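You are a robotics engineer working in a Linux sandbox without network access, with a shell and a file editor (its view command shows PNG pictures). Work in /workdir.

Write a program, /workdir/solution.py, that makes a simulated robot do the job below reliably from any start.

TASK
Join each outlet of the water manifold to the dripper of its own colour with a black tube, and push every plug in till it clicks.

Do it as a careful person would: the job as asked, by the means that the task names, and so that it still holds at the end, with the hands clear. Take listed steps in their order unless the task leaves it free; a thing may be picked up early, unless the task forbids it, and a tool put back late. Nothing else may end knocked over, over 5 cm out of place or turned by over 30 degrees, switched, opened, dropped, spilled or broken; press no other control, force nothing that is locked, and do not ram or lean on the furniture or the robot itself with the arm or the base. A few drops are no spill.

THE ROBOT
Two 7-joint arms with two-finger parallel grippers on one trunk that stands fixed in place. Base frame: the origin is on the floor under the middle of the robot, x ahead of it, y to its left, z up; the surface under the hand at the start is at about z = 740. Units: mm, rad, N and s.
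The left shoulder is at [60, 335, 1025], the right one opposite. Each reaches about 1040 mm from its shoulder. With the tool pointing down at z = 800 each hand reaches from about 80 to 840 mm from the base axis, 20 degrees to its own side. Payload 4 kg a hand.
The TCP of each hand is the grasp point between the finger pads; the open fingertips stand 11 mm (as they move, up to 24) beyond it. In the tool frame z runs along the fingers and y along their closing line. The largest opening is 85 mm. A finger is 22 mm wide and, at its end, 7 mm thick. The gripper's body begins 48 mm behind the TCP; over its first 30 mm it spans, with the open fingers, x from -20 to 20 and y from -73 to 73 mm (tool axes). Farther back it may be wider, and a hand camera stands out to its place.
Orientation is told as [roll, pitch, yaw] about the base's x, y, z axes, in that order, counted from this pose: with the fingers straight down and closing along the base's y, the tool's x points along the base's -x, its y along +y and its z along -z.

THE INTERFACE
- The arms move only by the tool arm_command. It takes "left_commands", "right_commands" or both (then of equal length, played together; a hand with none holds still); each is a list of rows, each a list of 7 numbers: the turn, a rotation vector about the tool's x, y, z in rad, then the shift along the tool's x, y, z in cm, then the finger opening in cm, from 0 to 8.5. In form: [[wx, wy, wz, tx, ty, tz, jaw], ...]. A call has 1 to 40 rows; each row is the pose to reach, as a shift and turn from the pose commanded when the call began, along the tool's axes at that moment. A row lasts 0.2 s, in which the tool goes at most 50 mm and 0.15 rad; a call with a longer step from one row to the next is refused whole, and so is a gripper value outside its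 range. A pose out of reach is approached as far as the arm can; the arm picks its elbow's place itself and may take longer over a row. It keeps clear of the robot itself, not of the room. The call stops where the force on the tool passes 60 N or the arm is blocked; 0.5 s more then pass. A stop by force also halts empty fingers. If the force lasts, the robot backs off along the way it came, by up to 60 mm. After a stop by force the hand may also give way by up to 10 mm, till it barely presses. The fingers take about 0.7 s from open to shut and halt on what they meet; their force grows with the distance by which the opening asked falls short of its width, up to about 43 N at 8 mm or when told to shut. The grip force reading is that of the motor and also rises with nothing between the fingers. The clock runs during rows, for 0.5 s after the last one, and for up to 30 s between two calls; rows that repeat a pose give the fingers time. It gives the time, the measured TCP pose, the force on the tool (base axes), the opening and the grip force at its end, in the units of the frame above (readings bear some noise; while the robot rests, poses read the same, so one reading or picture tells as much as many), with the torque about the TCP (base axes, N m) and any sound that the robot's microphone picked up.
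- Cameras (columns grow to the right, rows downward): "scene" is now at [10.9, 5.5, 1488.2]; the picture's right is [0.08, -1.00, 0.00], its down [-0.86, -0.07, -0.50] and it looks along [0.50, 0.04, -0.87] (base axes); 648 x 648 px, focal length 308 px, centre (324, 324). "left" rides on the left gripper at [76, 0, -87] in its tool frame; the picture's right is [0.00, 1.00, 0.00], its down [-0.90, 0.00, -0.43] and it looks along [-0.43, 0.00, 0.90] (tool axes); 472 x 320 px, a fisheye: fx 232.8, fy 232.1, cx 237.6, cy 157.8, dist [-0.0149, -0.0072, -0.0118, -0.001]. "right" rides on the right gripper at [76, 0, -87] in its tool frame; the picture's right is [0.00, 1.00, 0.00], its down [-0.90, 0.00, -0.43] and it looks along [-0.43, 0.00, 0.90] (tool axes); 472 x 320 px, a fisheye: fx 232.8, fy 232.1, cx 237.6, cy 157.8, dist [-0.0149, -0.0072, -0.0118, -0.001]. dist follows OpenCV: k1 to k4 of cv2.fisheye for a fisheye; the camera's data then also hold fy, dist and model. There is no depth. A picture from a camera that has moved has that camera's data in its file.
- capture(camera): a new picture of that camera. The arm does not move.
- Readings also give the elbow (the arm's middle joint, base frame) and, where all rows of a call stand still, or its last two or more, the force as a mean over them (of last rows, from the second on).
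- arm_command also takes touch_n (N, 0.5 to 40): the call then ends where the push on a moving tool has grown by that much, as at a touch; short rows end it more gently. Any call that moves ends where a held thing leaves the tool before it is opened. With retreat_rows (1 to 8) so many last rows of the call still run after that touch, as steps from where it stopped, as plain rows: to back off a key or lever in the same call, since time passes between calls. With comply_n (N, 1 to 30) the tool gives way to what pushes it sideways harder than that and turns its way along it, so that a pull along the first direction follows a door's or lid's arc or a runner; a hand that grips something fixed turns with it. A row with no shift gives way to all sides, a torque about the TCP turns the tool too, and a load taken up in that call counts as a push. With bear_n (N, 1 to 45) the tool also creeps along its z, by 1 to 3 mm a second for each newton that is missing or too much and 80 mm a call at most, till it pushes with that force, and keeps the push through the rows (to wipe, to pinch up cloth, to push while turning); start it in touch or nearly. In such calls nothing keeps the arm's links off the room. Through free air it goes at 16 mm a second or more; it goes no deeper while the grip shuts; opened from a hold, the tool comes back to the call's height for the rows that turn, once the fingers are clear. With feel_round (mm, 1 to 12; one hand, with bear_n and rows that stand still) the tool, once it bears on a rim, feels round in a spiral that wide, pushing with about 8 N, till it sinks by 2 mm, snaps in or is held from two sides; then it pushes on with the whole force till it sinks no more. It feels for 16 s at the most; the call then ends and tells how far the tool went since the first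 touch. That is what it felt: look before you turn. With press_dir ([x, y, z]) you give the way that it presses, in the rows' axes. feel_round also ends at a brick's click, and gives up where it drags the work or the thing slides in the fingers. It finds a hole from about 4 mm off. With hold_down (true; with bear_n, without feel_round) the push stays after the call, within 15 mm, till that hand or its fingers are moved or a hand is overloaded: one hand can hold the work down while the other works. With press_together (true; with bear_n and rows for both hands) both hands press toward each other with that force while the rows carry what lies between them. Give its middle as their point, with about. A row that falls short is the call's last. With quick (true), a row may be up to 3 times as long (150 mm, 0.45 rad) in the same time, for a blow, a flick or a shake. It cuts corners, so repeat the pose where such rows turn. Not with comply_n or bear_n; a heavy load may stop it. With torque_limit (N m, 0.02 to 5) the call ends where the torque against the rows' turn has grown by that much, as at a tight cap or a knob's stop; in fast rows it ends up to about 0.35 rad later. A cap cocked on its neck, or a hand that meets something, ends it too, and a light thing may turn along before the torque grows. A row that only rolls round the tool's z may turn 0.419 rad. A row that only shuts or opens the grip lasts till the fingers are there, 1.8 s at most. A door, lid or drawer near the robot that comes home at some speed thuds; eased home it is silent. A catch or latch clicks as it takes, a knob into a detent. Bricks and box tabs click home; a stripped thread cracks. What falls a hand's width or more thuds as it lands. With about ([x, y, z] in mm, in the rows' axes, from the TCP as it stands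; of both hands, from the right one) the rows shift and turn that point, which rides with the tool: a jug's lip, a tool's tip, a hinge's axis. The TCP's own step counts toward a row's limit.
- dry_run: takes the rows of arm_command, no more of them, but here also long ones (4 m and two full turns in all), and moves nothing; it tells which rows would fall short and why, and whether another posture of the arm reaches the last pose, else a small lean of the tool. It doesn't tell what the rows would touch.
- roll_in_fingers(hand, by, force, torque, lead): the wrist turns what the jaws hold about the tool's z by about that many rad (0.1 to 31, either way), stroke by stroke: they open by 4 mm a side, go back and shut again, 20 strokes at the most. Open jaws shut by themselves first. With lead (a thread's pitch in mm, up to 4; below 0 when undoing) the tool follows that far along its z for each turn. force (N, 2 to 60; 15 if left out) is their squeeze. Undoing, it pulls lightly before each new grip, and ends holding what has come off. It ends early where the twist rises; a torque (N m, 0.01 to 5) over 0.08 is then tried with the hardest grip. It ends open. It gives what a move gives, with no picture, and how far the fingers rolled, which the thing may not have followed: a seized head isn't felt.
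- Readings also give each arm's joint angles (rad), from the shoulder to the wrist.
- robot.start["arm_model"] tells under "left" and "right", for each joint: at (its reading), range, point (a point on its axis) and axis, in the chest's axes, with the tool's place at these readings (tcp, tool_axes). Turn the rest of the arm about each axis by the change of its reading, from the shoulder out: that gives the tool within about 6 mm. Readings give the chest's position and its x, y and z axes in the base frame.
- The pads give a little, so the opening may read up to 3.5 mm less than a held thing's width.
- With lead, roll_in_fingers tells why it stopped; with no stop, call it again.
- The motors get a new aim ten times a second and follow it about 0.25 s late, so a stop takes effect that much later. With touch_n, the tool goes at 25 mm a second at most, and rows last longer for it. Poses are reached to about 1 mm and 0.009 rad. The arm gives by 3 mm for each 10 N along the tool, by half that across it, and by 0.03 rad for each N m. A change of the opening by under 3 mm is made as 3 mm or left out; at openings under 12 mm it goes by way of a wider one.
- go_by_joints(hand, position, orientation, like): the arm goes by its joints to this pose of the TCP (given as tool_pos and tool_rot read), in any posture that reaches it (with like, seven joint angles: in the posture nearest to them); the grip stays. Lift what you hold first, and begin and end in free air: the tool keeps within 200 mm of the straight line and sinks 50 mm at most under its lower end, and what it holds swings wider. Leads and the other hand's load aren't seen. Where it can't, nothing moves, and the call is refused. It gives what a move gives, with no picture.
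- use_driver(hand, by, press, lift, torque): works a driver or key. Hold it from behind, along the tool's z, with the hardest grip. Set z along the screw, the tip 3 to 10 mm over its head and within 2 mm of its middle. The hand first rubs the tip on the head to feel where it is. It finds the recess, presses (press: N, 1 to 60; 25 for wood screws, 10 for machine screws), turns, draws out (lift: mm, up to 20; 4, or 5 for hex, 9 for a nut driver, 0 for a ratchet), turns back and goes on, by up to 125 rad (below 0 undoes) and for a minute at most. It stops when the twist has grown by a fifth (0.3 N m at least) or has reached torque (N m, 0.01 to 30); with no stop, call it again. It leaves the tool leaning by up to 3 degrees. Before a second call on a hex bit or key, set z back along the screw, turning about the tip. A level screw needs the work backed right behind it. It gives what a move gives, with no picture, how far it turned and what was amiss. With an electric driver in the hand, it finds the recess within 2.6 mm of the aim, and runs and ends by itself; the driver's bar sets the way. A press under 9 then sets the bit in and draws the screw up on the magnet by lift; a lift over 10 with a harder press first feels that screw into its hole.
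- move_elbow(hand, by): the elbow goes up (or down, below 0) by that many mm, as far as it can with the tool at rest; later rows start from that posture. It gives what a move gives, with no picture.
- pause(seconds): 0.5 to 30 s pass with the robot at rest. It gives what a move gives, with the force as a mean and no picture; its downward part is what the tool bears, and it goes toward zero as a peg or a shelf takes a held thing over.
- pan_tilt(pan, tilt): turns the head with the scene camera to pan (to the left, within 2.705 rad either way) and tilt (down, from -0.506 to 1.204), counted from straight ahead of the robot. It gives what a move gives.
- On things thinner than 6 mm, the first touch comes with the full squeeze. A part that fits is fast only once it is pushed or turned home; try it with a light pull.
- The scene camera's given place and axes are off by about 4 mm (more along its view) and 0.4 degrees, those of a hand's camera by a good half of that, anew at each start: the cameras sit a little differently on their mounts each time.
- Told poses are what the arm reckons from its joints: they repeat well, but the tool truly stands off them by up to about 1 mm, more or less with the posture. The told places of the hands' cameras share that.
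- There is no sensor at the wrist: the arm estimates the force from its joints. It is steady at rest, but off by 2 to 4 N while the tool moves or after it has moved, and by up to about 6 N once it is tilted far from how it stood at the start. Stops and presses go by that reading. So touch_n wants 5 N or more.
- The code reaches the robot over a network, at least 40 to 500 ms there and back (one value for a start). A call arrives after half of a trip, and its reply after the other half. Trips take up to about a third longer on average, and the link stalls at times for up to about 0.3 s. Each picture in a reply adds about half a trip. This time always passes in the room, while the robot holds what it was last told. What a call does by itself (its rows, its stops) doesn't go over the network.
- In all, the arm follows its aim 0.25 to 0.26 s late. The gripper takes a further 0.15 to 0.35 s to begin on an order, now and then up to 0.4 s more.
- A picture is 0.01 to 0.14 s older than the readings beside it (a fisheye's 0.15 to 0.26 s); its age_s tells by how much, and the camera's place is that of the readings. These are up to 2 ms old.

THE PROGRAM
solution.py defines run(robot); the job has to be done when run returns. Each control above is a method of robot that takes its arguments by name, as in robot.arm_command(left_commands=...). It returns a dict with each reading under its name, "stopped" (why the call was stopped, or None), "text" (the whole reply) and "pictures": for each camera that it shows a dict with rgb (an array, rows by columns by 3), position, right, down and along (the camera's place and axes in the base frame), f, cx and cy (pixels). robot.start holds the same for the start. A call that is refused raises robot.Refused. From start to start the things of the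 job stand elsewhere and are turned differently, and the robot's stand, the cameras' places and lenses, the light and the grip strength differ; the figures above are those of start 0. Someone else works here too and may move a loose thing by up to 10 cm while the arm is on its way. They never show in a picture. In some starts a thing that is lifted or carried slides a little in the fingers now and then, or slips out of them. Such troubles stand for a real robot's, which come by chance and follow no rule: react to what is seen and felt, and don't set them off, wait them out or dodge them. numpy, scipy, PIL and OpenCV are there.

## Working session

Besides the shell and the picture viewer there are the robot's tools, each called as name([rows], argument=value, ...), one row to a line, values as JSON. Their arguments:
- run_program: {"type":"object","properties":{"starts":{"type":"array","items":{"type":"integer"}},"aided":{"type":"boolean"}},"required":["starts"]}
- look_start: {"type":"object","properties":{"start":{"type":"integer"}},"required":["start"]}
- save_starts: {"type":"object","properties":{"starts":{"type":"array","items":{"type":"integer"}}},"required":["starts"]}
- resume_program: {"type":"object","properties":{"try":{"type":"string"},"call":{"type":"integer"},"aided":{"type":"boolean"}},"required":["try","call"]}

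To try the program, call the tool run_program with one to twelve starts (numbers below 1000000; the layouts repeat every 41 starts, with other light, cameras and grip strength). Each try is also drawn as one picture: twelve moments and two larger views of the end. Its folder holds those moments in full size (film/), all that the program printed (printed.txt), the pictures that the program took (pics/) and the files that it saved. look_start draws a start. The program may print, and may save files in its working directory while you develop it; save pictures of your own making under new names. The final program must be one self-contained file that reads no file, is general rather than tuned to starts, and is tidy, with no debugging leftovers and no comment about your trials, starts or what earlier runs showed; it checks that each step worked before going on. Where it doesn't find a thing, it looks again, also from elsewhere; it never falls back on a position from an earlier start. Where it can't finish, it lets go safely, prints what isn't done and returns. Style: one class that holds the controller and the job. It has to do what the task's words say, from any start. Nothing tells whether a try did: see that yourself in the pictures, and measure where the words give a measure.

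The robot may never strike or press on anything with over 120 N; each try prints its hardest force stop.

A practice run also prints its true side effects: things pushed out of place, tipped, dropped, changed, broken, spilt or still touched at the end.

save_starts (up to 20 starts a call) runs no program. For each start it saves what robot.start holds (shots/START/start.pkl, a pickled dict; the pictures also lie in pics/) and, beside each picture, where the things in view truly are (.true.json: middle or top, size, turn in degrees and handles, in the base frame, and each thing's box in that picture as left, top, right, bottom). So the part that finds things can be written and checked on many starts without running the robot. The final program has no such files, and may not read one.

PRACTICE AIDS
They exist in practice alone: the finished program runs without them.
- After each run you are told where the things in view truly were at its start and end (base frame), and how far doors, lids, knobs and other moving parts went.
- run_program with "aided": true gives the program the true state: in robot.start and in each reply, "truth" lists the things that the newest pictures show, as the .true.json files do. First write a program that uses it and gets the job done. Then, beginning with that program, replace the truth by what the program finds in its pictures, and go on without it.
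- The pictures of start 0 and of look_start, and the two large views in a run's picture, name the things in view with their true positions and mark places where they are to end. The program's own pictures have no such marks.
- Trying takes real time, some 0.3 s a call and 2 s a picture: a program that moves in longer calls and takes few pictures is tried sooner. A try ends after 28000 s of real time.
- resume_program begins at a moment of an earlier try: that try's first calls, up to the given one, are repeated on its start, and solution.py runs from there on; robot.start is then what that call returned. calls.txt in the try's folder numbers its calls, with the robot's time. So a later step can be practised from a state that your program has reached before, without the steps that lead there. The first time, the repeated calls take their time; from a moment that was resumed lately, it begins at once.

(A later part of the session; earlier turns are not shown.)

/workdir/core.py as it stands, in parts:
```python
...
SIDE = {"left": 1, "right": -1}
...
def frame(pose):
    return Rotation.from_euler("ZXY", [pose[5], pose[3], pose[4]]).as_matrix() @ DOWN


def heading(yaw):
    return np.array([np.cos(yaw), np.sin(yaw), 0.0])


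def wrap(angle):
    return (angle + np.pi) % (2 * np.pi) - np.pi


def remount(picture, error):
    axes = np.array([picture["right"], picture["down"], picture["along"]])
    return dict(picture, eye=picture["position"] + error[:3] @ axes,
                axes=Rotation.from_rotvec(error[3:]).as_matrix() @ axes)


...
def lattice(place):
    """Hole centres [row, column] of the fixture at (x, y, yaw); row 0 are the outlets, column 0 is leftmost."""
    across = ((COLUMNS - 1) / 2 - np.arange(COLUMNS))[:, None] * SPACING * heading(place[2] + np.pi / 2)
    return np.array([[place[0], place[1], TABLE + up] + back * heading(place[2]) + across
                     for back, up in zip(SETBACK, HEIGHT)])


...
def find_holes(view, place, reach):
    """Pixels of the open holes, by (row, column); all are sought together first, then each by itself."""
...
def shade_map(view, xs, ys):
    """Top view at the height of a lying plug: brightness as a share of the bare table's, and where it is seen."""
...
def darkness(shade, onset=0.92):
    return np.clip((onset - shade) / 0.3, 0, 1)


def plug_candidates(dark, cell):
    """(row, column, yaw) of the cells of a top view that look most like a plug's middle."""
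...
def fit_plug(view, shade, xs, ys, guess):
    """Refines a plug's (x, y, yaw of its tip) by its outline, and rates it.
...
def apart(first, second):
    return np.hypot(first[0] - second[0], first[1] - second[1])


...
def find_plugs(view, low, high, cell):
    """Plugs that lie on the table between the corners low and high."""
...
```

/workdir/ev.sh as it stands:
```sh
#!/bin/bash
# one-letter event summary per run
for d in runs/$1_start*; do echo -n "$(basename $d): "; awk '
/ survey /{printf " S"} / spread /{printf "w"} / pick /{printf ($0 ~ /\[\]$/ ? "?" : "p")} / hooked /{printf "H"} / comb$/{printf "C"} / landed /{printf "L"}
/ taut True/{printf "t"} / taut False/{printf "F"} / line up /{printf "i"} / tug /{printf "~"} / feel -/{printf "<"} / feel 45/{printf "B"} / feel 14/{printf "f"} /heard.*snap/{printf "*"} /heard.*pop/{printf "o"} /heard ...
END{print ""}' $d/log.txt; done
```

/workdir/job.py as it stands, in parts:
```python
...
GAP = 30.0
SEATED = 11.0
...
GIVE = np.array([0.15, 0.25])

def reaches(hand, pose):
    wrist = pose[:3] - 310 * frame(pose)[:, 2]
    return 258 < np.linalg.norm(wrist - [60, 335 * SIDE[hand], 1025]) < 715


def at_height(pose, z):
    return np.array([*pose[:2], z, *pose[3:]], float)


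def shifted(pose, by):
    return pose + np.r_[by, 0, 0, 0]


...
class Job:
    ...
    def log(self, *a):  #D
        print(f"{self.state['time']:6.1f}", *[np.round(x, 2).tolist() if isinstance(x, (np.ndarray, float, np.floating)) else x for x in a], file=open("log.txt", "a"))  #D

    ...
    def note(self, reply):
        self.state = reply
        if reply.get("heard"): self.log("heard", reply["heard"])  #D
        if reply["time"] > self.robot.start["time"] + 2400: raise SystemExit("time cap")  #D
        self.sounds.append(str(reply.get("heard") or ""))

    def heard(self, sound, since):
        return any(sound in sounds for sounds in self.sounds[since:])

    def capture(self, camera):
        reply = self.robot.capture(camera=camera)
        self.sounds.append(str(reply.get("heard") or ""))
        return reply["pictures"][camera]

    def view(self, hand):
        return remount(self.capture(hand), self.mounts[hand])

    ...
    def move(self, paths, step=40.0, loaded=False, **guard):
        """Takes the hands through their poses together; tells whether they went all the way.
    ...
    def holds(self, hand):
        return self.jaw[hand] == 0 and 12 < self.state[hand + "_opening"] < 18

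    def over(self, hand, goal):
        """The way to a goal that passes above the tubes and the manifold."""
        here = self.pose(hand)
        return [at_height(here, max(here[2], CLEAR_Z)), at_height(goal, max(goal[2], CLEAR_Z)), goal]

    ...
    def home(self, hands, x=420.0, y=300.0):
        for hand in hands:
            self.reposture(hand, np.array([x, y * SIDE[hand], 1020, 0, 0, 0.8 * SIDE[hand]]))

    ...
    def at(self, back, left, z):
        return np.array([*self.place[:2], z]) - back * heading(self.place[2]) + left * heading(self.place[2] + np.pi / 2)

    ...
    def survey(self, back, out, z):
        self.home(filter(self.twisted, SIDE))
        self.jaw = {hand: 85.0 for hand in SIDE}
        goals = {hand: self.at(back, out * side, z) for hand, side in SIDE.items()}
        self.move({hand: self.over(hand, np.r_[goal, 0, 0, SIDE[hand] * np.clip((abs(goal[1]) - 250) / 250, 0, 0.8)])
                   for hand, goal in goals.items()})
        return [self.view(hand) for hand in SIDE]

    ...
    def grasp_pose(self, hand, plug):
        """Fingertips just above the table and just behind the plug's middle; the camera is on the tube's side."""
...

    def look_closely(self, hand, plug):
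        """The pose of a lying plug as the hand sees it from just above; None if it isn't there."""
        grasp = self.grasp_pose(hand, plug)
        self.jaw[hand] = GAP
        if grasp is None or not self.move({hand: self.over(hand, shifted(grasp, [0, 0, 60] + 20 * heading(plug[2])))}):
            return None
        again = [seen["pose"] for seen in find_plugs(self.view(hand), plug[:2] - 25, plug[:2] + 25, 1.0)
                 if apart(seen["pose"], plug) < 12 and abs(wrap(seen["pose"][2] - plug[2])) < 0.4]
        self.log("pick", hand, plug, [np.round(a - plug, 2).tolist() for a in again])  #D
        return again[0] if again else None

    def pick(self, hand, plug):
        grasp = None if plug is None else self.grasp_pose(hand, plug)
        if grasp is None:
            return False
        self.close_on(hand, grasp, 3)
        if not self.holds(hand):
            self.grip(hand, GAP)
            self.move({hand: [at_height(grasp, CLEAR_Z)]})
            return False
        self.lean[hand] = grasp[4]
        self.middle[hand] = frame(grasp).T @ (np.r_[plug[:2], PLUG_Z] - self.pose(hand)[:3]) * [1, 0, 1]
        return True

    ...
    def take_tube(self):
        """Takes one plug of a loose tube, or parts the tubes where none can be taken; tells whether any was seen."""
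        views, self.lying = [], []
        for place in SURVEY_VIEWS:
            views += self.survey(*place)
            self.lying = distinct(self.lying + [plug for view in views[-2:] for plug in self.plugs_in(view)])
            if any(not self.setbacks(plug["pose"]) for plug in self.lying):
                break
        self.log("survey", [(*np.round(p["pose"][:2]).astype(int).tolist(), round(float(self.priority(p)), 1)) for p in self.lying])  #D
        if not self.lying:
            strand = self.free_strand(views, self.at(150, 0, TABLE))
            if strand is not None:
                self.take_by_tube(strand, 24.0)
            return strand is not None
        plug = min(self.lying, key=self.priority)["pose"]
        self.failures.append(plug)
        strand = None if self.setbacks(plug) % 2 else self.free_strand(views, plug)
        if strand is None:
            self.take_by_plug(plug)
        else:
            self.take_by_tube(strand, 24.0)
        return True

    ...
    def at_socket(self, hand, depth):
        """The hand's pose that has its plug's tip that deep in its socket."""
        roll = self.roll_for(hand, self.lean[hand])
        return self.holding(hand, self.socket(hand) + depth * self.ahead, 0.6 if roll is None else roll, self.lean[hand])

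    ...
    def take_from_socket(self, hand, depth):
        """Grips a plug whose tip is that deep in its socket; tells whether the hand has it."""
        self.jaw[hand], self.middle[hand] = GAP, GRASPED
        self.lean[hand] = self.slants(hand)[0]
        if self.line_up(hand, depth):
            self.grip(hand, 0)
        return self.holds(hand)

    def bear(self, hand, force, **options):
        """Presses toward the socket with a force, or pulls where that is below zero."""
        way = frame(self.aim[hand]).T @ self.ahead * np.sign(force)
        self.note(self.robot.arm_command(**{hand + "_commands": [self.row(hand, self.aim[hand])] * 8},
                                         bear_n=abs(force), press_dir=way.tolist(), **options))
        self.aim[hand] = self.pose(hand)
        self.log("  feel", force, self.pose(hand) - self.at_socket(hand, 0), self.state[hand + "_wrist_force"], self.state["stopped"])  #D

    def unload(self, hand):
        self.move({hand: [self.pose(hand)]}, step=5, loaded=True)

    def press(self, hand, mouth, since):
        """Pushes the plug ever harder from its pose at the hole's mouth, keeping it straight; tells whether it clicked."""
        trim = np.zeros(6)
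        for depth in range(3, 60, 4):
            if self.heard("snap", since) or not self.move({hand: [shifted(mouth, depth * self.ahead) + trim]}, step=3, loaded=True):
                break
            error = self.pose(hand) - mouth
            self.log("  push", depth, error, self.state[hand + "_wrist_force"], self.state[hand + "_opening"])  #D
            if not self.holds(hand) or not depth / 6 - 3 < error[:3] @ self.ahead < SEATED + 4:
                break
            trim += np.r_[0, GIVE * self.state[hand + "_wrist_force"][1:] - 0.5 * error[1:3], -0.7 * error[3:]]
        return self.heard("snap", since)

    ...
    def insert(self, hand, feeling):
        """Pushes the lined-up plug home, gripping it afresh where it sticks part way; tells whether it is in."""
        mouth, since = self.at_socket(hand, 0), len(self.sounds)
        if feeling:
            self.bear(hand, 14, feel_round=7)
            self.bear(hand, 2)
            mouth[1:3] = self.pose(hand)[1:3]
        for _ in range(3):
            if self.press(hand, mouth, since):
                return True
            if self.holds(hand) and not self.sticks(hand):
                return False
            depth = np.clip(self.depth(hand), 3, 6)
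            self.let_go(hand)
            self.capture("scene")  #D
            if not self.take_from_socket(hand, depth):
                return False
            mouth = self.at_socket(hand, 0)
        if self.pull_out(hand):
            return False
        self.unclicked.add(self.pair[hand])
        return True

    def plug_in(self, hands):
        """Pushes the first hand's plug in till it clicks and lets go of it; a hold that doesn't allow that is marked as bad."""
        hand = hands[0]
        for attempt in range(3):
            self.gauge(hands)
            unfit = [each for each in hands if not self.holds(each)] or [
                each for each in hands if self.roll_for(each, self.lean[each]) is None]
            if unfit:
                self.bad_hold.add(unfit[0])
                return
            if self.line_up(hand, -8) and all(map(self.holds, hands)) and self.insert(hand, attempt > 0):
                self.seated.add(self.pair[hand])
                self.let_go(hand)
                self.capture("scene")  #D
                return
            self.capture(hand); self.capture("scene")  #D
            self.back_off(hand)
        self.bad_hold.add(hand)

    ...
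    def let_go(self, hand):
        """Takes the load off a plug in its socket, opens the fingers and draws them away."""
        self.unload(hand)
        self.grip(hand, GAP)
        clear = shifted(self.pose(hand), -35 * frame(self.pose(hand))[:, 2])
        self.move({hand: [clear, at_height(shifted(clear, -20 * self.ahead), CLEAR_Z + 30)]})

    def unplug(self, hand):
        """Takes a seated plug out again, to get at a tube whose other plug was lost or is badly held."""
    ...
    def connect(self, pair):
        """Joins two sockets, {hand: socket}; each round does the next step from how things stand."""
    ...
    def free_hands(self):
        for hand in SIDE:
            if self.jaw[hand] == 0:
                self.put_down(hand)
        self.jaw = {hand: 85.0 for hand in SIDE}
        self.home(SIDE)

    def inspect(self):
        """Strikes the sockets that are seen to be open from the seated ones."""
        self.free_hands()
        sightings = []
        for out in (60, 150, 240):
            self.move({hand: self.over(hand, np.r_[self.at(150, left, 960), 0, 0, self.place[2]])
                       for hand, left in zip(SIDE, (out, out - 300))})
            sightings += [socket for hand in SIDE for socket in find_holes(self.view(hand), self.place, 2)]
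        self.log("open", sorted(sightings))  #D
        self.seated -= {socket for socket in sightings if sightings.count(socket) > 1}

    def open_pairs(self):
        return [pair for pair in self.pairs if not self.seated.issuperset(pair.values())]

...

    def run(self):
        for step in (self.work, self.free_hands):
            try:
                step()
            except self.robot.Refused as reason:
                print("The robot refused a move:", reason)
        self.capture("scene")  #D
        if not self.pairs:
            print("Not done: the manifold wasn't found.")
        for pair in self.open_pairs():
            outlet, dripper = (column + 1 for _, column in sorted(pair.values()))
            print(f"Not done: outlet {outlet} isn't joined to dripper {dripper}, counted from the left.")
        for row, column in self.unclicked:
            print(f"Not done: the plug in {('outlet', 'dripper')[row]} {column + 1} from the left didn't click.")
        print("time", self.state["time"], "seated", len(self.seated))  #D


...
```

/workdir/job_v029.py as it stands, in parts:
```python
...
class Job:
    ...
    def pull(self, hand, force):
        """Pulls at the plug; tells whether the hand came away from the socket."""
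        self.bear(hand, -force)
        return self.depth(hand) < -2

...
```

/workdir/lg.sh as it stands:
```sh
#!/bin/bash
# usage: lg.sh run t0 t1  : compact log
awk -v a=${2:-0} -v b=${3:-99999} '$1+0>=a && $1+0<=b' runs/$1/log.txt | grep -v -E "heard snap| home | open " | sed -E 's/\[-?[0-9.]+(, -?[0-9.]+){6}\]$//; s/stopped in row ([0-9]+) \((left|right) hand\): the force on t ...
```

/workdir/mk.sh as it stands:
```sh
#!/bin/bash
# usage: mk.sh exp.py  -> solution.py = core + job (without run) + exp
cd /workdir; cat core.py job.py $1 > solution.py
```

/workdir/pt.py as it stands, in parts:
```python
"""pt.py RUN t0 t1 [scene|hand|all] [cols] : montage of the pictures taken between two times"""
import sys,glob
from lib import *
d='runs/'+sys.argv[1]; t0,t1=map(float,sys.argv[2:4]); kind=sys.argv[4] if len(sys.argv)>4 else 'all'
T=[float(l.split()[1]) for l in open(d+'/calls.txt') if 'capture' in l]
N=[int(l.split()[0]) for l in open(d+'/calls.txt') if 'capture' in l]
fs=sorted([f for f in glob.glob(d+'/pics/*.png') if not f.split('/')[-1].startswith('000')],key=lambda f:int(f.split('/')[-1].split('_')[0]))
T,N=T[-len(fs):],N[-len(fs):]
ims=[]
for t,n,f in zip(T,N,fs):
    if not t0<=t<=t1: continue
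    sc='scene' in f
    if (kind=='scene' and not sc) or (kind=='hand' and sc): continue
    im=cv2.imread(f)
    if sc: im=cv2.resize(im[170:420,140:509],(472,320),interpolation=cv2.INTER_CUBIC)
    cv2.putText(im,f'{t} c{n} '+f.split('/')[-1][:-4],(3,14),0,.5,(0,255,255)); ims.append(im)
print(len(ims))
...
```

```bash
cd /workdir && ./lg.sh 031_start10 1250 2120 150 | grep -v -E "push|gauge|grasp|taut|state" | head -70
```

```text
1252.5   short right [441.4,-426.8,1140.0,0.0,0.0,-1.57] [48.9,8.6,-311.9,0.0,0.02,0.01] touch@3 [0.4,8.1,-0.5] 
1252.5 hooked 1.0
1286.6   short right [535.4,293.2,790.0,0.0,0.0,-4.71] [1.2,-71.8,-3.6,-0.0,0.01,-0.01] None [-1.8,-8.9,1.7] 
1299.4   short right [420.09,221.4,1048.7,0.0,0.0,-2.53] [-28.19,-4.3,-139.4,0.0,0.0,-1.43] touch@13[0.6,-5.0,-3.4] 
1299.4 put down right [391.9,217.1,909.3,0.0,0.0,-3.96] 14.8
1332.1 survey [(419,109,6.2),(396,367,3.7),(388,326,3.7),(429,86,5.4),(464,-199,3.8)]
1346.9 pick left [388.14,325.69,2.95] [[0.76,0.39,0.0]]
1374.5 spot [396.4,-190.0] 58.73 curl 30.0
1392.3 landed [([423.74,-185.14,5.23],306,0.0,0.5),([464.31,-198.44,4.56],328,0.0,4.5)]
1398.5 pick right [423.74,-185.14,5.23] [[-0.07,-0.15,-0.01]]
1412.2   short right [375.19,-271.72,920.11,0.0,0.0,-1.57] [-0.09,7.92,-0.21,0.0,0.0,-0.0] touch@22[-3.0,3.4,-1.1] 
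1418.9 line up right (0,3) [571.29,3.58,792.23,0.2,-0.06,-0.0] False
1459.0 line up left (1,1) [641.79,159.12,863.05,0.0,-0.01,-0.0] False
1484.5 survey [(419,110,6.0),(429,86,5.2),(464,-199,3.8)]
1496.8 pick right [464.14,-198.82,4.53] [[-0.78,-1.12,0.13]]
1518.9   short right [441.4,-195.3,1140.0,0.0,0.0,-1.57] [-12.5,2.1,-67.8,-0.0,-0.01,-0.01] touch@11[3.4,2.8,-6.9] 
1518.9 hooked 1.0
1546.9   short right [535.4,293.2,790.0,0.0,0.0,-4.71] [5.8,-111.9,4.1,-0.0,0.02,-0.01] touch@7 [0.2,-3.3,-0.3] 
1550.9   short right [420.09,181.3,1048.7,0.0,0.0,-2.53] [104.11,-3.6,-217.2,-0.02,0.02,-2.21] touch@2 [2.2,-3.1,0.0] 
1550.9 hooked -1.0
1583.8   short right [535.4,-506.8,790.0,0.0,0.0,-1.57] [1.7,82.0,0.2,-0.0,0.01,0.01] touch@8 [-0.2,7.8,0.8] 
1588.8   short right [441.4,-424.8,1140.0,0.0,0.0,-1.57] [49.5,8.2,-312.0,0.0,0.01,0.01] touch@3 [-0.4,7.8,-3.3] 
1588.8 put down right [490.9,-416.6,828.0,0.0,0.01,-1.56] 14.8
1607.1 survey [(429,86,4.9),(419,111,5.4),(517,-298,4.2)]
1618.9 pick right [516.95,-298.42,4.64] []
1623.8 survey [(419,110,5.4),(429,86,4.9),(517,-298,16.2)]
1639.2 pick left [429.45,85.88,3.49] [[-0.7,-0.36,-0.01]]
1643.3   short left [433.44,87.22,765.7,0.0,0.0,3.49] [1.06,-1.02,9.2,0.0,0.0,-0.0] touch@6w [1.1,-0.8,-2.2] 
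1646.2 spread [455.07,95.06,3.49] 12.0
1681.1 spot [436.4,10.0] 79.49 curl 0.0
1696.2 landed [([468.75,26.73,5.05],289,0.0,0.7)]
1702.6 pick right [468.75,26.73,5.05] [[0.41,-0.5,0.0]]
1708.3 put down left [436.1,314.0,810.1,0.0,0.0,1.57] 3.0
1741.5 spot [436.4,-20.0] 79.08 curl 32.65
1756.7 landed [([462.68,-27.22,1.02],304,0.0,0.5)]
1762.7 pick left [462.68,-27.22,1.02] [[1.0,0.0,0.03]]
1776.4   short left [403.01,60.56,920.06,-0.0,0.0,1.57] [-0.11,-8.06,0.54,-0.0,0.0,-0.0] touch@22 [0.0,-2.8,1.4] 
1782.9 line up right (0,5) [570.95,-148.52,792.73,0.2,-0.04,-0.0] True
1794.9 EXP short press 1
1805.9   tug 8.25 -3.45 [-2.3,0.8,-2.1]
1821.8 line up right (0,5) [570.98,-148.52,792.73,0.2,-0.04,-0.0] True
1844.7   feel 14 [8.82,0.13,0.97,-0.01,0.1,-0.01] [-2.1,0.8,-2.0] stopped in row 8 (right hand): it sank and bears again,or is held from two sides; th
1847.1   feel 2 [8.82,0.13,0.97,-0.01,0.1,-0.01] [-1.9,0.7,-1.9] None
1871.4 line up left (1,3) [642.29,8.58,862.18,-0.08,-0.02,-0.0] False
1879.6 EXP short press 1
1890.6   tug 10.21 9.71 [22.6,-6.2,-5.7]
1897.6 line up left (1,3) [655.81,8.59,862.64,-0.08,0.0,-0.0] False
1929.3 unplug left (0,4)
1934.2 line up left (0,4) [590.65,-65.05,792.33,-0.2,0.0,-0.0] False
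1946.3 heard pop
1946.3   feel -45 [-34.85,0.22,-0.13,0.0,0.0,0.0] [1.3,-1.2,0.1] None
1956.2   short left [441.4,-64.6,1140.0,0.0,0.0,1.57] [91.3,0.1,-211.0,-0.2,-0.01,-1.57] touch@1w [4.9,-1.4,-5.6] 
1956.2 hooked 1.0
1962.1   short left [535.4,293.2,790.0,0.0,0.0,1.57] [-19.1,-317.7,104.4,-0.16,-0.02,-1.16] touch@4w [8.2,-2.4,-3.0] 
1964.3   short left [441.4,-24.5,1140.0,0.0,0.0,1.57] [77.9,-2.9,-236.7,-0.17,-0.03,-1.16] touch@1w [6.1,-3.4,-4.9] 
1964.3 hooked -1.0
1973.9   short left [470.03,-213.66,827.77,-0.06,-0.01,3.28] [32.57,109.36,44.63,-0.07,-0.02,-1.54] touch@11 [4.0,1.9,-0.4] 
2002.7 spot [416.4,-10.0] 78.06 curl 59.68
2018.1 landed [([436.06,-29.89,4.2],329,0.0,0.6)]
2025.6 pick right [436.06,-29.89,4.2] [[-1.77,-1.52,0.05]]
2039.2   short right [375.47,-94.91,920.13,-0.0,0.0,-1.57] [0.03,14.01,0.57,-0.0,-0.0,-0.0] touch@21[-2.3,2.7,-0.5] 
2044.2 line up left (0,4) [569.59,-65.07,792.01,-0.2,-0.05,-0.0] False
2083.3 line up right (1,5) [633.19,-144.86,859.14,0.0,-0.4,-0.0] False
```

```bash
cd /workdir && ./lg.sh 031_start10 1160 1255 170 | grep -v -E "push|gauge|grasp|taut|state"; python3 pt.py 031_start10 1160 1720 scene 4
```

```text
1169.2   feel 14 [6.54,-0.3,0.24,0.03,0.04,0.02] [-2.2,-0.5,-1.1] stopped in row 8 (left hand): it sank and bears again,or is held from two sides; the commanded pose is n
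1171.6   feel 2 [6.54,-0.3,0.24,0.03,0.04,0.02] [-1.6,-0.4,-0.6] None
1187.1 survey [(419,108,6.7),(581,-178,1.5),(430,86,5.1),(389,326,3.7),(397,367,3.7)]
1197.5 pick right [580.91,-178.13,6.03] [[1.81,-0.32,0.0]]
1223.8   short right [441.4,-178.0,1140.0,0.0,0.0,-1.57] [-13.0,0.8,-63.0,-0.0,-0.0,0.26] touch@16[0.9,1.6,-5.0] 
1223.8 hooked -1.0
1247.4   short right [535.4,-506.8,790.0,0.0,0.0,-1.57] [0.8,80.0,1.1,0.0,0.02,0.01] touch@15[0.3,6.2,-0.2] 
1252.5   short right [441.4,-426.8,1140.0,0.0,0.0,-1.57] [48.9,8.6,-311.9,0.0,0.02,0.01] touch@3 [0.4,8.1,-0.5] 
1252.5 hooked 1.0
14
```

View /workdir/v/m.png

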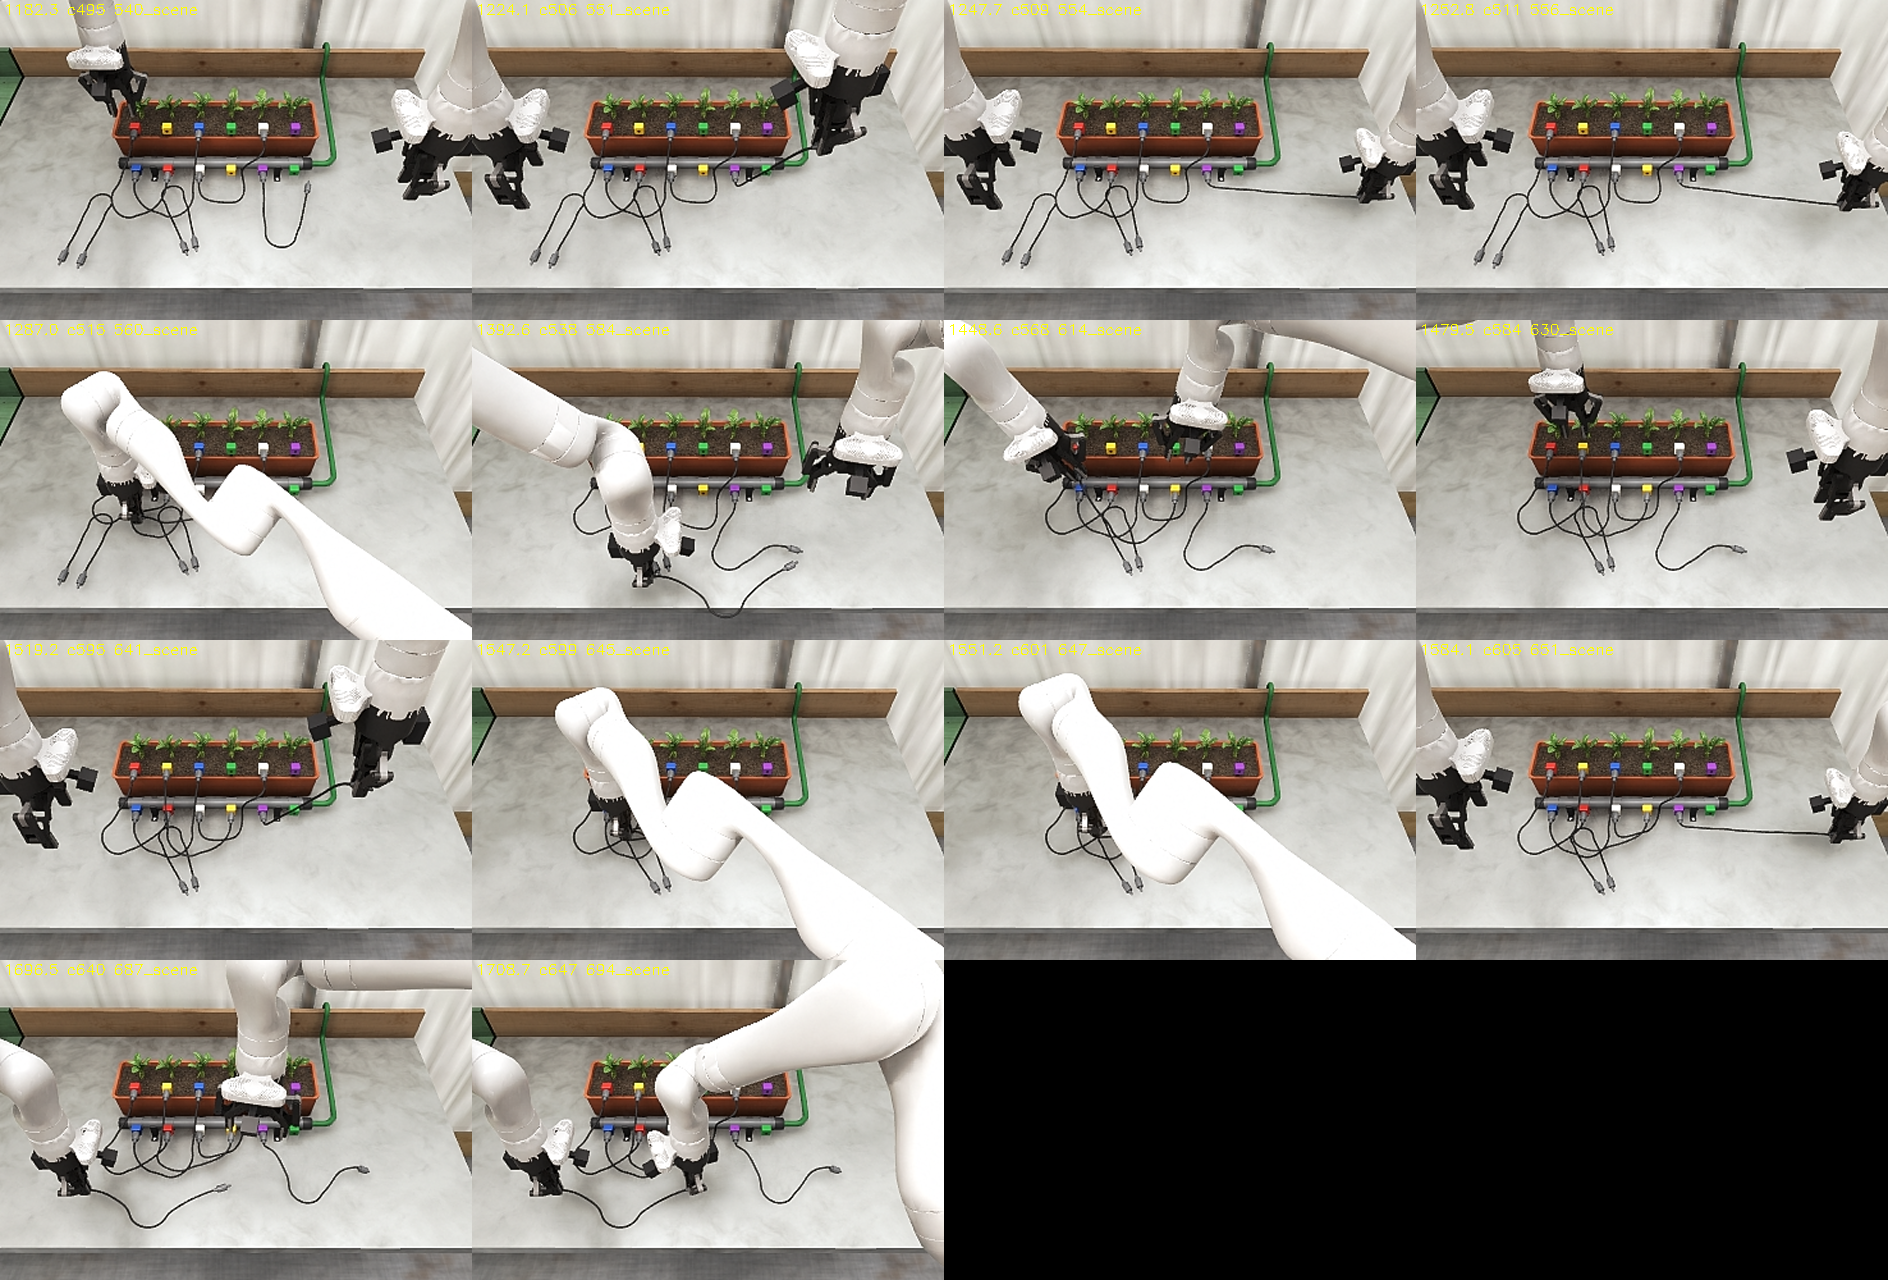

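```bash
cd /workdir && ./lg.sh 031_start14 10 300 220 | grep -v -E "push|gauge|grasp|taut|state"; python3 pt.py 031_start14 60 260 all 4
```

```text
  16.6 place [655.16,95.17,-0.0] 47 [9,10,9,8,6,5]
  16.6 edge 381.16 pairs [[(0,4),(1,5)],[(0,2),(1,4)],[(0,0),(1,2)],[(1,0),(0,1)],[(1,1),(0,3)],[(1,3),(0,5)]]
  23.1 survey [(554,-68,0.2),(459,266,3.4),(565,51,1.2),(570,190,2.4),(466,224,3.4),(569,415,3.6),(576,92,1.3),(580,149,1.4),(549,451,3.8),(557,-109,0.5),(495,-197,3.8),(475,-233,3.9)]
  36.6 pick right [553.75,-67.96,3.24] [[0.85,-0.84,0.01]]
  67.8 spot [466.16,0.0] 78.45 curl 30.0
  81.7 landed [([564.95,50.49,2.87],378,0.0,5.1),([451.41,-47.58,0.9],258,0.0,0.8),([494.87,-197.63,2.66],122,0.0,6.1),([475.24,-233.93,2.68],81,0.0,6.5)]
  86.4 pick left [451.41,-47.58,0.9] []
 110.7 spot [476.16,-30.0] 77.73 curl 15.01
 124.5 landed [([477.31,-78.05,0.9],258,0.0,0.7),([494.79,-197.13,2.64],143,0.0,6.1),([475.2,-233.77,2.67],103,0.0,6.4)]
 129.4 pick left [477.31,-78.05,0.9] []
 149.4 comb
 175.0   short right [491.16,51.89,1375.89,0.0,-1.57,-4.71] [-1.76,-9.69,-56.09,-0.03,0.16,0.02] stopped in row 22 (right hand): the arm was blocked; the commanded pose is  [0.4,-3.7,-10.2] 
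 175.0   short left [491.16,-75.89,956.11,0.0,1.57,1.57] [2.84,2.69,17.19,-0.01,-0.02,0.0] stopped in row 22 (right hand): the arm was blocked; the commanded pose is  [-0.2,3.9,6.6] 
 175.0   combed [-0.2,3.9,6.6] 7.6 14.8 [-4.6,115.4,346.5,-0.02,-2.96,-6.27]
 191.0 heard thud
 202.5 spot [486.16,-60.0] 77.48 curl 0.0
 216.0 landed [([486.44,-56.53,1.48],309,0.0,0.3),([494.88,-197.57,2.66],168,0.0,5.9),([475.4,-233.99,2.65],132,0.0,6.1)]
 221.5 pick left [486.44,-56.53,1.48] [[0.16,-0.04,0.01]]
 233.4   short left [485.82,20.16,920.0,0.0,0.0,1.57] [-0.32,-5.66,-0.4,0.0,0.0,-0.0] touch@22 [1.0,-2.0,-0.6] 
 238.8 line up left (0,4) [620.87,-14.94,793.01,-0.2,-0.04,-0.0] False
 248.2 EXP short press 1
 257.8   tug 7.13 -4.76 [0.2,-0.8,0.1]
 271.5 line up left (0,4) [621.06,-14.93,793.08,-0.2,-0.03,-0.0] False
 295.3   feel 14 [7.94,-1.07,1.02,0.04,0.08,0.02] [-1.3,0.3,-2.1] stopped in row 8 (left hand): it sank and bears again,or is held from two sides; the commanded pose is now the measured one
 297.8   feel 2 [7.94,-1.07,1.02,0.04,0.08,0.02] [-1.3,0.3,-1.8] None
22
```

View /workdir/v/m.png

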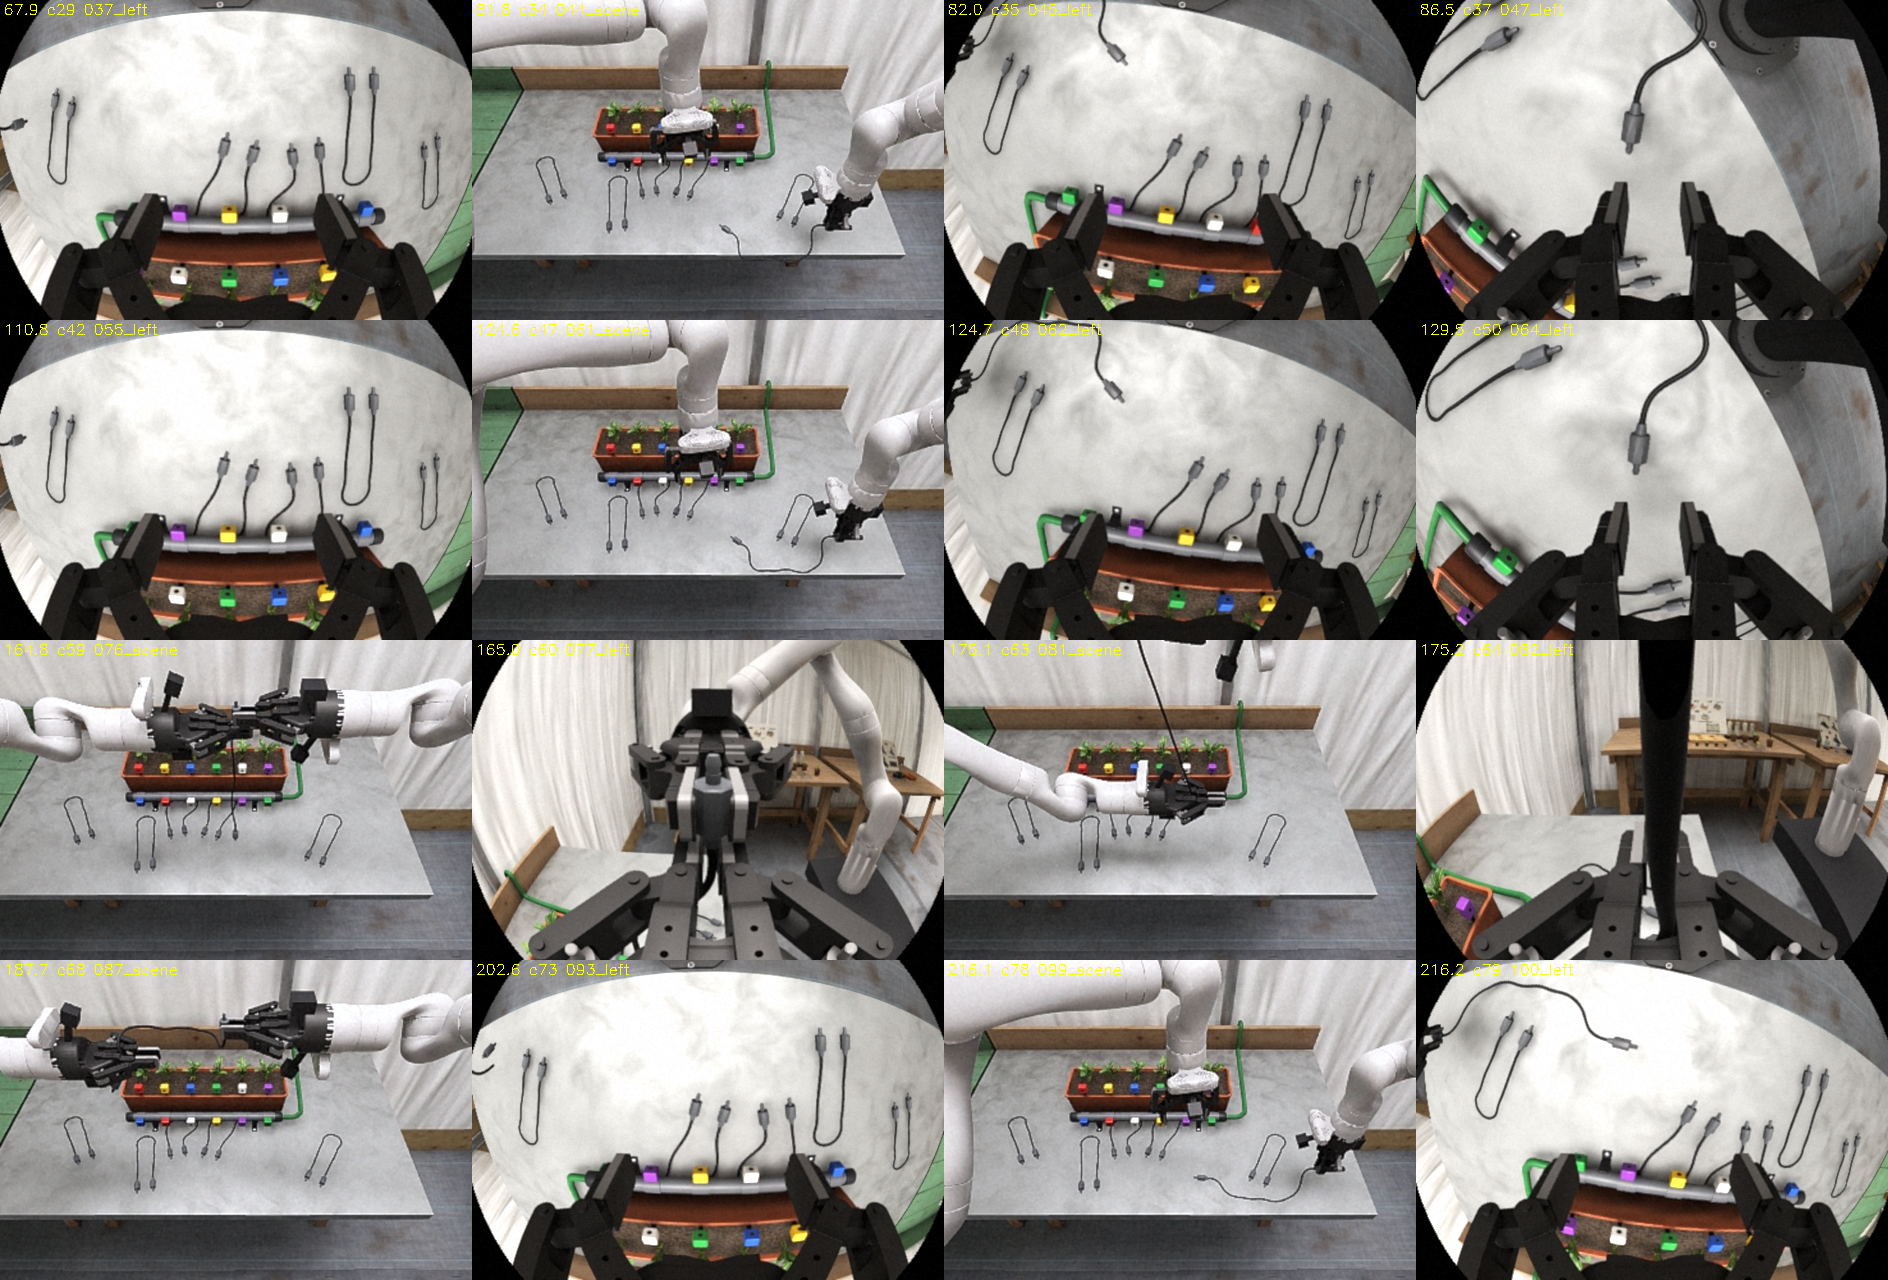

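```bash
cd /workdir && cat lib.py | head -40; cat > t_cl.py <<'E'
from lib import *
import json
exec(open('core.py').read())
def load(p):
    d=json.load(open(p+'.json')); d['rgb']=cv2.imread(p+'.png')[...,::-1]
    d['position']=np.array(d['position']); return remount(d,np.zeros(6))
for f,c in (('045_left',(451.4,-47.6)),('047_left',(451.4,-47.6)),('062_left',(477.3,-78)),('064_left',(477.3,-78))):
    v=load('runs/031_start14/pics/'+f); c=np.array(c)
    print(f,v['eye'].round(0),[(p['pose'].round(2).tolist(),round(p['match'],2),round(p['paler'],2)) for p in find_plugs(v,c-40,c+40,1.0)])
    xs, ys = (np.arange(a - 65, a + 65, 1.0) for a in c)
    shade, seen = shade_map(v, xs, ys)
    for r,cc,yaw in plug_candidates(darkness(shade),1.0):
        p=fit_plug(v,shade,xs,ys,np.array([xs[r],ys[cc],yaw])); print('   cand',xs[r],ys[cc],round(yaw,2),seen[r,cc],p['pose'].round(2),round(p['match'],2),round(p['paler'],2))
E
python3 t_cl.py
```

```text
import numpy as np, cv2, json, pickle
from scipy.spatial.transform import Rotation as Rot
np.set_printoptions(suppress=True,precision=2,linewidth=200)
def load(path):
    d=json.load(open(path+'.json'))
    d={k:(np.array(v) if isinstance(v,list) else v) for k,v in d.items()}
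    d['rgb']=cv2.imread(path+'.png')[:,:,::-1].copy()
    return d
def axes(p): return np.array([p['right'],p['down'],p['along']])
def proj(p,X):
    q=(np.asarray(X,float)-p['position'])@axes(p).T
    if 'dist' in p:
        r=np.hypot(q[...,0],q[...,1])+1e-9;t=np.arctan2(r,q[...,2]);k=p['dist']
        td=t*(1+k[0]*t**2+k[1]*t**4+k[2]*t**6+k[3]*t**8)
        return np.stack([p['cx']+p['f']*td*q[...,0]/r,p['cy']+p['fy']*td*q[...,1]/r],-1)
    return np.stack([p['cx']+p['f']*q[...,0]/q[...,2],p['cy']+p['f']*q[...,1]/q[...,2]],-1)
def ray(p,uv):
    uv=np.asarray(uv,float)
    x=(uv[...,0]-p['cx'])/p['f'];y=(uv[...,1]-p['cy'])/p.get('fy',p['f'])
    if 'dist' in p:
        td=np.hypot(x,y)+1e-12;t=td.copy();k=p['dist']
        for _ in range(10): t=td/(1+k[0]*t**2+k[1]*t**4+k[2]*t**6+k[3]*t**8)
        d=np.stack([np.sin(t)*x/td,np.sin(t)*y/td,np.cos(t)],-1)
    else:
        d=np.stack([x,y,np.ones_like(x)],-1);d/=np.linalg.norm(d,axis=-1,keepdims=True)
    return d@axes(p)
def tri(obs):
    A=np.zeros((3,3));b=np.zeros(3)
    for p,uv in obs:
        d=ray(p,uv);M=np.eye(3)-np.outer(d,d);A+=M;b+=M@p['position']
    return np.linalg.solve(A,b)
def onz(p,uv,z):
    d=ray(p,uv);return p['position']+d*((z-p['position'][2])/d[...,2])[...,None]
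def mont(ims,cols):
    h=max(i.shape[0] for i in ims);w=max(i.shape[1] for i in ims)
    rows=(len(ims)+cols-1)//cols
    o=np.zeros((rows*h,cols*w,3),np.uint8)
    for k,i in enumerate(ims):
        if i.ndim==2: i=np.dstack([i]*3)
        o[k//cols*h:k//cols*h+i.shape[0],k%cols*w:k%cols*w+i.shape[1]]=i
045_left [ 442.   34. 1048.] [([452.0, -48.09, 0.9], np.float32(0.98), np.float32(0.21))]
   cand 394.4 -78.6 3.14 True [395.2  -78.55   3.17] 0.5 0.15
   cand 452.4 -47.599999999999994 0.87 True [452.   -48.09   0.9 ] 0.98 0.21
047_left [414. -95. 914.] [([461.08, -63.18, 0.73], np.float32(0.95), np.float32(0.27))]
   cand 389.4 -86.6 0.0 True [378.16 -85.68   0.03] 0.57 0.02
   cand 459.4 13.400000000000006 4.71 True [457.83  15.75   4.95] 0.74 0.19
   cand 461.4 -62.599999999999994 0.7 True [461.07 -63.18   0.73] 0.95 0.27
   cand 513.4 -18.599999999999994 0.87 False [513.46 -18.55   0.87] 0.74 -0.77
062_left [ 443.    4. 1047.] [([477.88, -78.6, 0.9], np.float32(0.98), np.float32(0.16))]
   cand 416.3 -109.0 0.0 True [ 406.96 -108.72    0.01] 0.62 0.18
   cand 477.3 -79.0 0.87 True [477.88 -78.6    0.9 ] 0.98 0.16
064_left [ 440. -125.  913.] [([484.36, -88.84, 0.77], np.float32(0.96), np.float32(0.27))]
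   cand 413.3 -114.0 3.14 True [ 402.55 -113.69    3.16] 0.59 0.07
   cand 484.3 -89.0 0.7 True [484.36 -88.84   0.77] 0.96 0.27
   cand 486.3 -17.0 4.71 True [485.47 -13.4    4.87] 0.74 0.13
   cand 539.3 -48.0 0.87 False [539.69 -47.74   0.87] 0.74 -0.79
```

```bash
cd /workdir && python3 - <<'E'
j=open('job.py').read()
def rep(s,a,b):
    assert s.count(a)==1,(s.count(a),a)
    return s.replace(a,b)
def block(s,a,b,new):
    i=s.index(a); k=s.index(b,i); return s[:i]+new+s[k:]
j=block(j,"def reaches(","def at_height(",'''def shoulder(hand):
    return np.array([60.0, 335 * SIDE[hand], 1025])


def wrist(pose):
    return pose[:3] - 310 * frame(pose)[:, 2]


def reaches(hand, pose):
    return 258 < np.linalg.norm(wrist(pose) - shoulder(hand)) < 715


def unit(vector):
    return vector / np.linalg.norm(vector)


def wrist_load(pose, elbow, way):
    """The share of a push's moment that falls on the more loaded of the wrist's joints."""
    tool, forearm = frame(pose)[:, 2], unit(wrist(pose) - elbow)
    return np.abs([forearm, unit(np.cross(forearm, tool))] @ np.cross(tool, way)).max()


''')
j=block(j,"    def look_closely(","    def pick(",'''    def look_closely(self, hand, plug):
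        """The pose of a lying plug as the hand sees it from just above, once it lies still; None if it isn't there."""
        self.jaw[hand] = GAP
        for _ in range(4):
            grasp = self.grasp_pose(hand, plug)
            if grasp is None or not self.move({hand: self.over(hand, shifted(grasp, [0, 0, 60] + 20 * heading(plug[2])))}):
                return None
            again = [seen["pose"] for seen in find_plugs(self.view(hand), plug[:2] - 30, plug[:2] + 30, 1.0)
                     if abs(wrap(seen["pose"][2] - plug[2])) < 0.5]
            self.log("pick", hand, plug, [np.round(a - plug, 2).tolist() for a in again])  #D
            if not again:
                return None
            before, plug = plug, min(again, key=lambda pose: apart(pose, plug))
            if apart(before, plug) < 4:
                break
        return plug

''')
j=rep(j,'''        self.home(filter(self.twisted, SIDE))
        self.jaw = {hand: 85.0 for hand in SIDE}
        goals =''','''        goals =''')
j=rep(j,'''        views, self.lying = [], []
''','''        views, self.lying = [], []
        self.free_hands()
''')
j=block(j,"    def press(","    def plug_in(",'''    def brace(self, hand):
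        """Swings the elbow to where two joints of the wrist share a push, as one alone gives in early; tells whether it moved."""
        pose, elbow = self.pose(hand), self.state[hand + "_elbow"]
        axis, upper = unit(wrist(pose) - shoulder(hand)), elbow - shoulder(hand)
        swung = Rotation.from_rotvec(np.outer(np.arange(-1.5, 1.5, 0.05), axis)).apply(upper)
        outward = np.cross(axis, swung)[:, 2] * np.sign(np.cross(axis, upper)[2])
        best = min([elbow, *(shoulder(hand) + swung[(outward > 40) & (swung[:, 2] > 60)])],
                   key=lambda place: wrist_load(pose, place, self.ahead) + abs(place[2] - elbow[2]) / 5000)
        if abs(best[2] - elbow[2]) < 10:
            return False
        self.note(self.robot.move_elbow(hand=hand, by=float(best[2] - elbow[2])))
        self.log("  brace", 27.3 / wrist_load(pose, elbow, self.ahead), 27.3 / wrist_load(pose, best, self.ahead), 27.3 / wrist_load(pose, self.state[hand + "_elbow"], self.ahead), best[2] - elbow[2], self.pose(hand) - pose)  #D
        return True

    def press(self, hand, mouth, since):
        """Pushes the plug ever harder from its pose at the hole's mouth, keeping it straight; tells whether it clicked."""
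        trim = np.zeros(6)
        for depth in range(3, 60, 4):
            last = self.heard("snap", since)
            if not self.move({hand: [shifted(mouth, depth * self.ahead) + trim]}, step=3, loaded=True) or last:
                break
            error = self.pose(hand) - mouth
            self.log("  push", depth, error, self.state[hand + "_wrist_force"], self.state[hand + "_opening"])  #D
            if not self.holds(hand) or not depth / 6 - 3 < error[:3] @ self.ahead < SEATED + 4:
                break
            trim += np.r_[0, GIVE * self.state[hand + "_wrist_force"][1:] - 0.5 * error[1:3], -0.7 * error[3:]]
        self.unload(hand)
        return self.heard("snap", since)

    def sticks(self, hand):
        """Tells whether the plug stays in its socket under a light pull."""
        depth = self.depth(hand)
        self.move({hand: [shifted(self.pose(hand), -12 * self.ahead)]}, step=3, loaded=True)
        self.log("  tug", depth, self.depth(hand), self.state[hand + "_wrist_force"])  #D
        return self.depth(hand) > depth - 8

    def pull_out(self, hand):
        """Pulls hard at the plug; tells whether it came out with the hand."""
        self.brace(hand)
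        since = len(self.sounds)
        for force in (-45, -45, -45, 2):
            self.bear(hand, force)
            if self.depth(hand) < -13 or not self.holds(hand):
                break
        out = self.holds(hand) and self.depth(hand) < -13
        if out:
            del self.sounds[since:]
        return out

    def insert(self, hand, feeling):
        """Pushes the lined-up plug home, gripping it afresh where it sticks part way; tells whether it is in."""
        mouth, since = self.at_socket(hand, 0), len(self.sounds)
        if feeling:
            self.bear(hand, 14, feel_round=7)
            self.bear(hand, 2)
            mouth[1:3] = self.pose(hand)[1:3]
        for _ in range(3):
            if self.press(hand, mouth, since) or (self.depth(hand) > 4 and self.brace(hand) and self.press(hand, mouth, since)):
                return True
            if self.holds(hand) and not self.sticks(hand):
                return False
            depth = np.clip(self.depth(hand), 3, 6)
            self.let_go(hand)
            self.capture("scene")  #D
            if not self.take_from_socket(hand, depth):
                return False
            mouth, since = self.at_socket(hand, 0), len(self.sounds)
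        if self.pull_out(hand):
            return False
        self.unclicked.add(self.pair[hand])
        return True

''')
j=block(j,"    def inspect(","    def open_pairs(",'''    def open_holes(self):
        self.free_hands()
        sightings = []
        for out in (60, 150, 240):
            self.move({hand: self.over(hand, np.r_[self.at(150, left, 960), 0, 0, self.place[2]])
                       for hand, left in zip(SIDE, (out, out - 300))})
            sightings += [socket for hand in SIDE for socket in find_holes(self.view(hand), self.place, 2)]
        self.log("open", sorted(sightings))  #D
        return {socket for socket in sightings if sightings.count(socket) > 1}

    def find_popped(self):
        """Finds a plug that was heard to pop: its hole is open, or it still stands in it and clicks when pushed again."""
        opened = self.seated & self.open_holes()
        self.seated -= opened
        for pair, hand in itertools.product([] if opened else self.pairs, SIDE):
            if pair[hand] in self.seated:
                self.pair = pair
                clicked = self.take_from_socket(hand, SEATED - 2) and self.press(hand, self.at_socket(hand, 0), len(self.sounds))
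                self.let_go(hand)
                if clicked:
                    return

''')
j=block(j,"        for _ in range(3):\n            since = len(self.sounds)\n            for pair in self.open_pairs():","    def run(self):",'''        given_up = []
        while any(given_up.count(pair) < 3 for pair in self.open_pairs()):
            pair, since = min(self.open_pairs(), key=given_up.count), len(self.sounds)
            if not self.connect(pair):
                given_up.append(pair)
                self.free_hands()
            if self.heard("pop", since):
                self.find_popped()

''')
open('job.py','w').write(j)
E
sed -i 's|/ tug /{printf "~"}|/ tug /{printf "~"} / brace /{printf "e"}|' ev.sh
cat > exp.py <<'E'


def setup(robot):
    j = Job(robot)
    j.place = np.array([655.16, 95.17, 0.0]); j.holes = lattice(j.place); j.ahead = heading(0)
    j.pair = dict(left=(0, 0), right=(1, 2)); j.pairs = [j.pair]
    j.jaw = dict(left=0, right=0)
    j.middle = dict(left=np.array([-5.76, 0, 18.9]), right=np.array([-4.68, 0, 23.57])); j.lean = dict(left=-0.03, right=-0.28)
    j.aim = {h: j.pose(h) for h in SIDE}
    return j

def run(robot):
    j = setup(robot); hand = "left"
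    j.log("->", j.insert(hand, False)); j.let_go(hand); j.seated.add((0, 0))
    j.unplug(hand)
    j.log(j.seated, j.holds(hand))
    print(open("log.txt").read().replace(", ", ","))
E
./mk.sh exp.py
```

```text
(no output)
```

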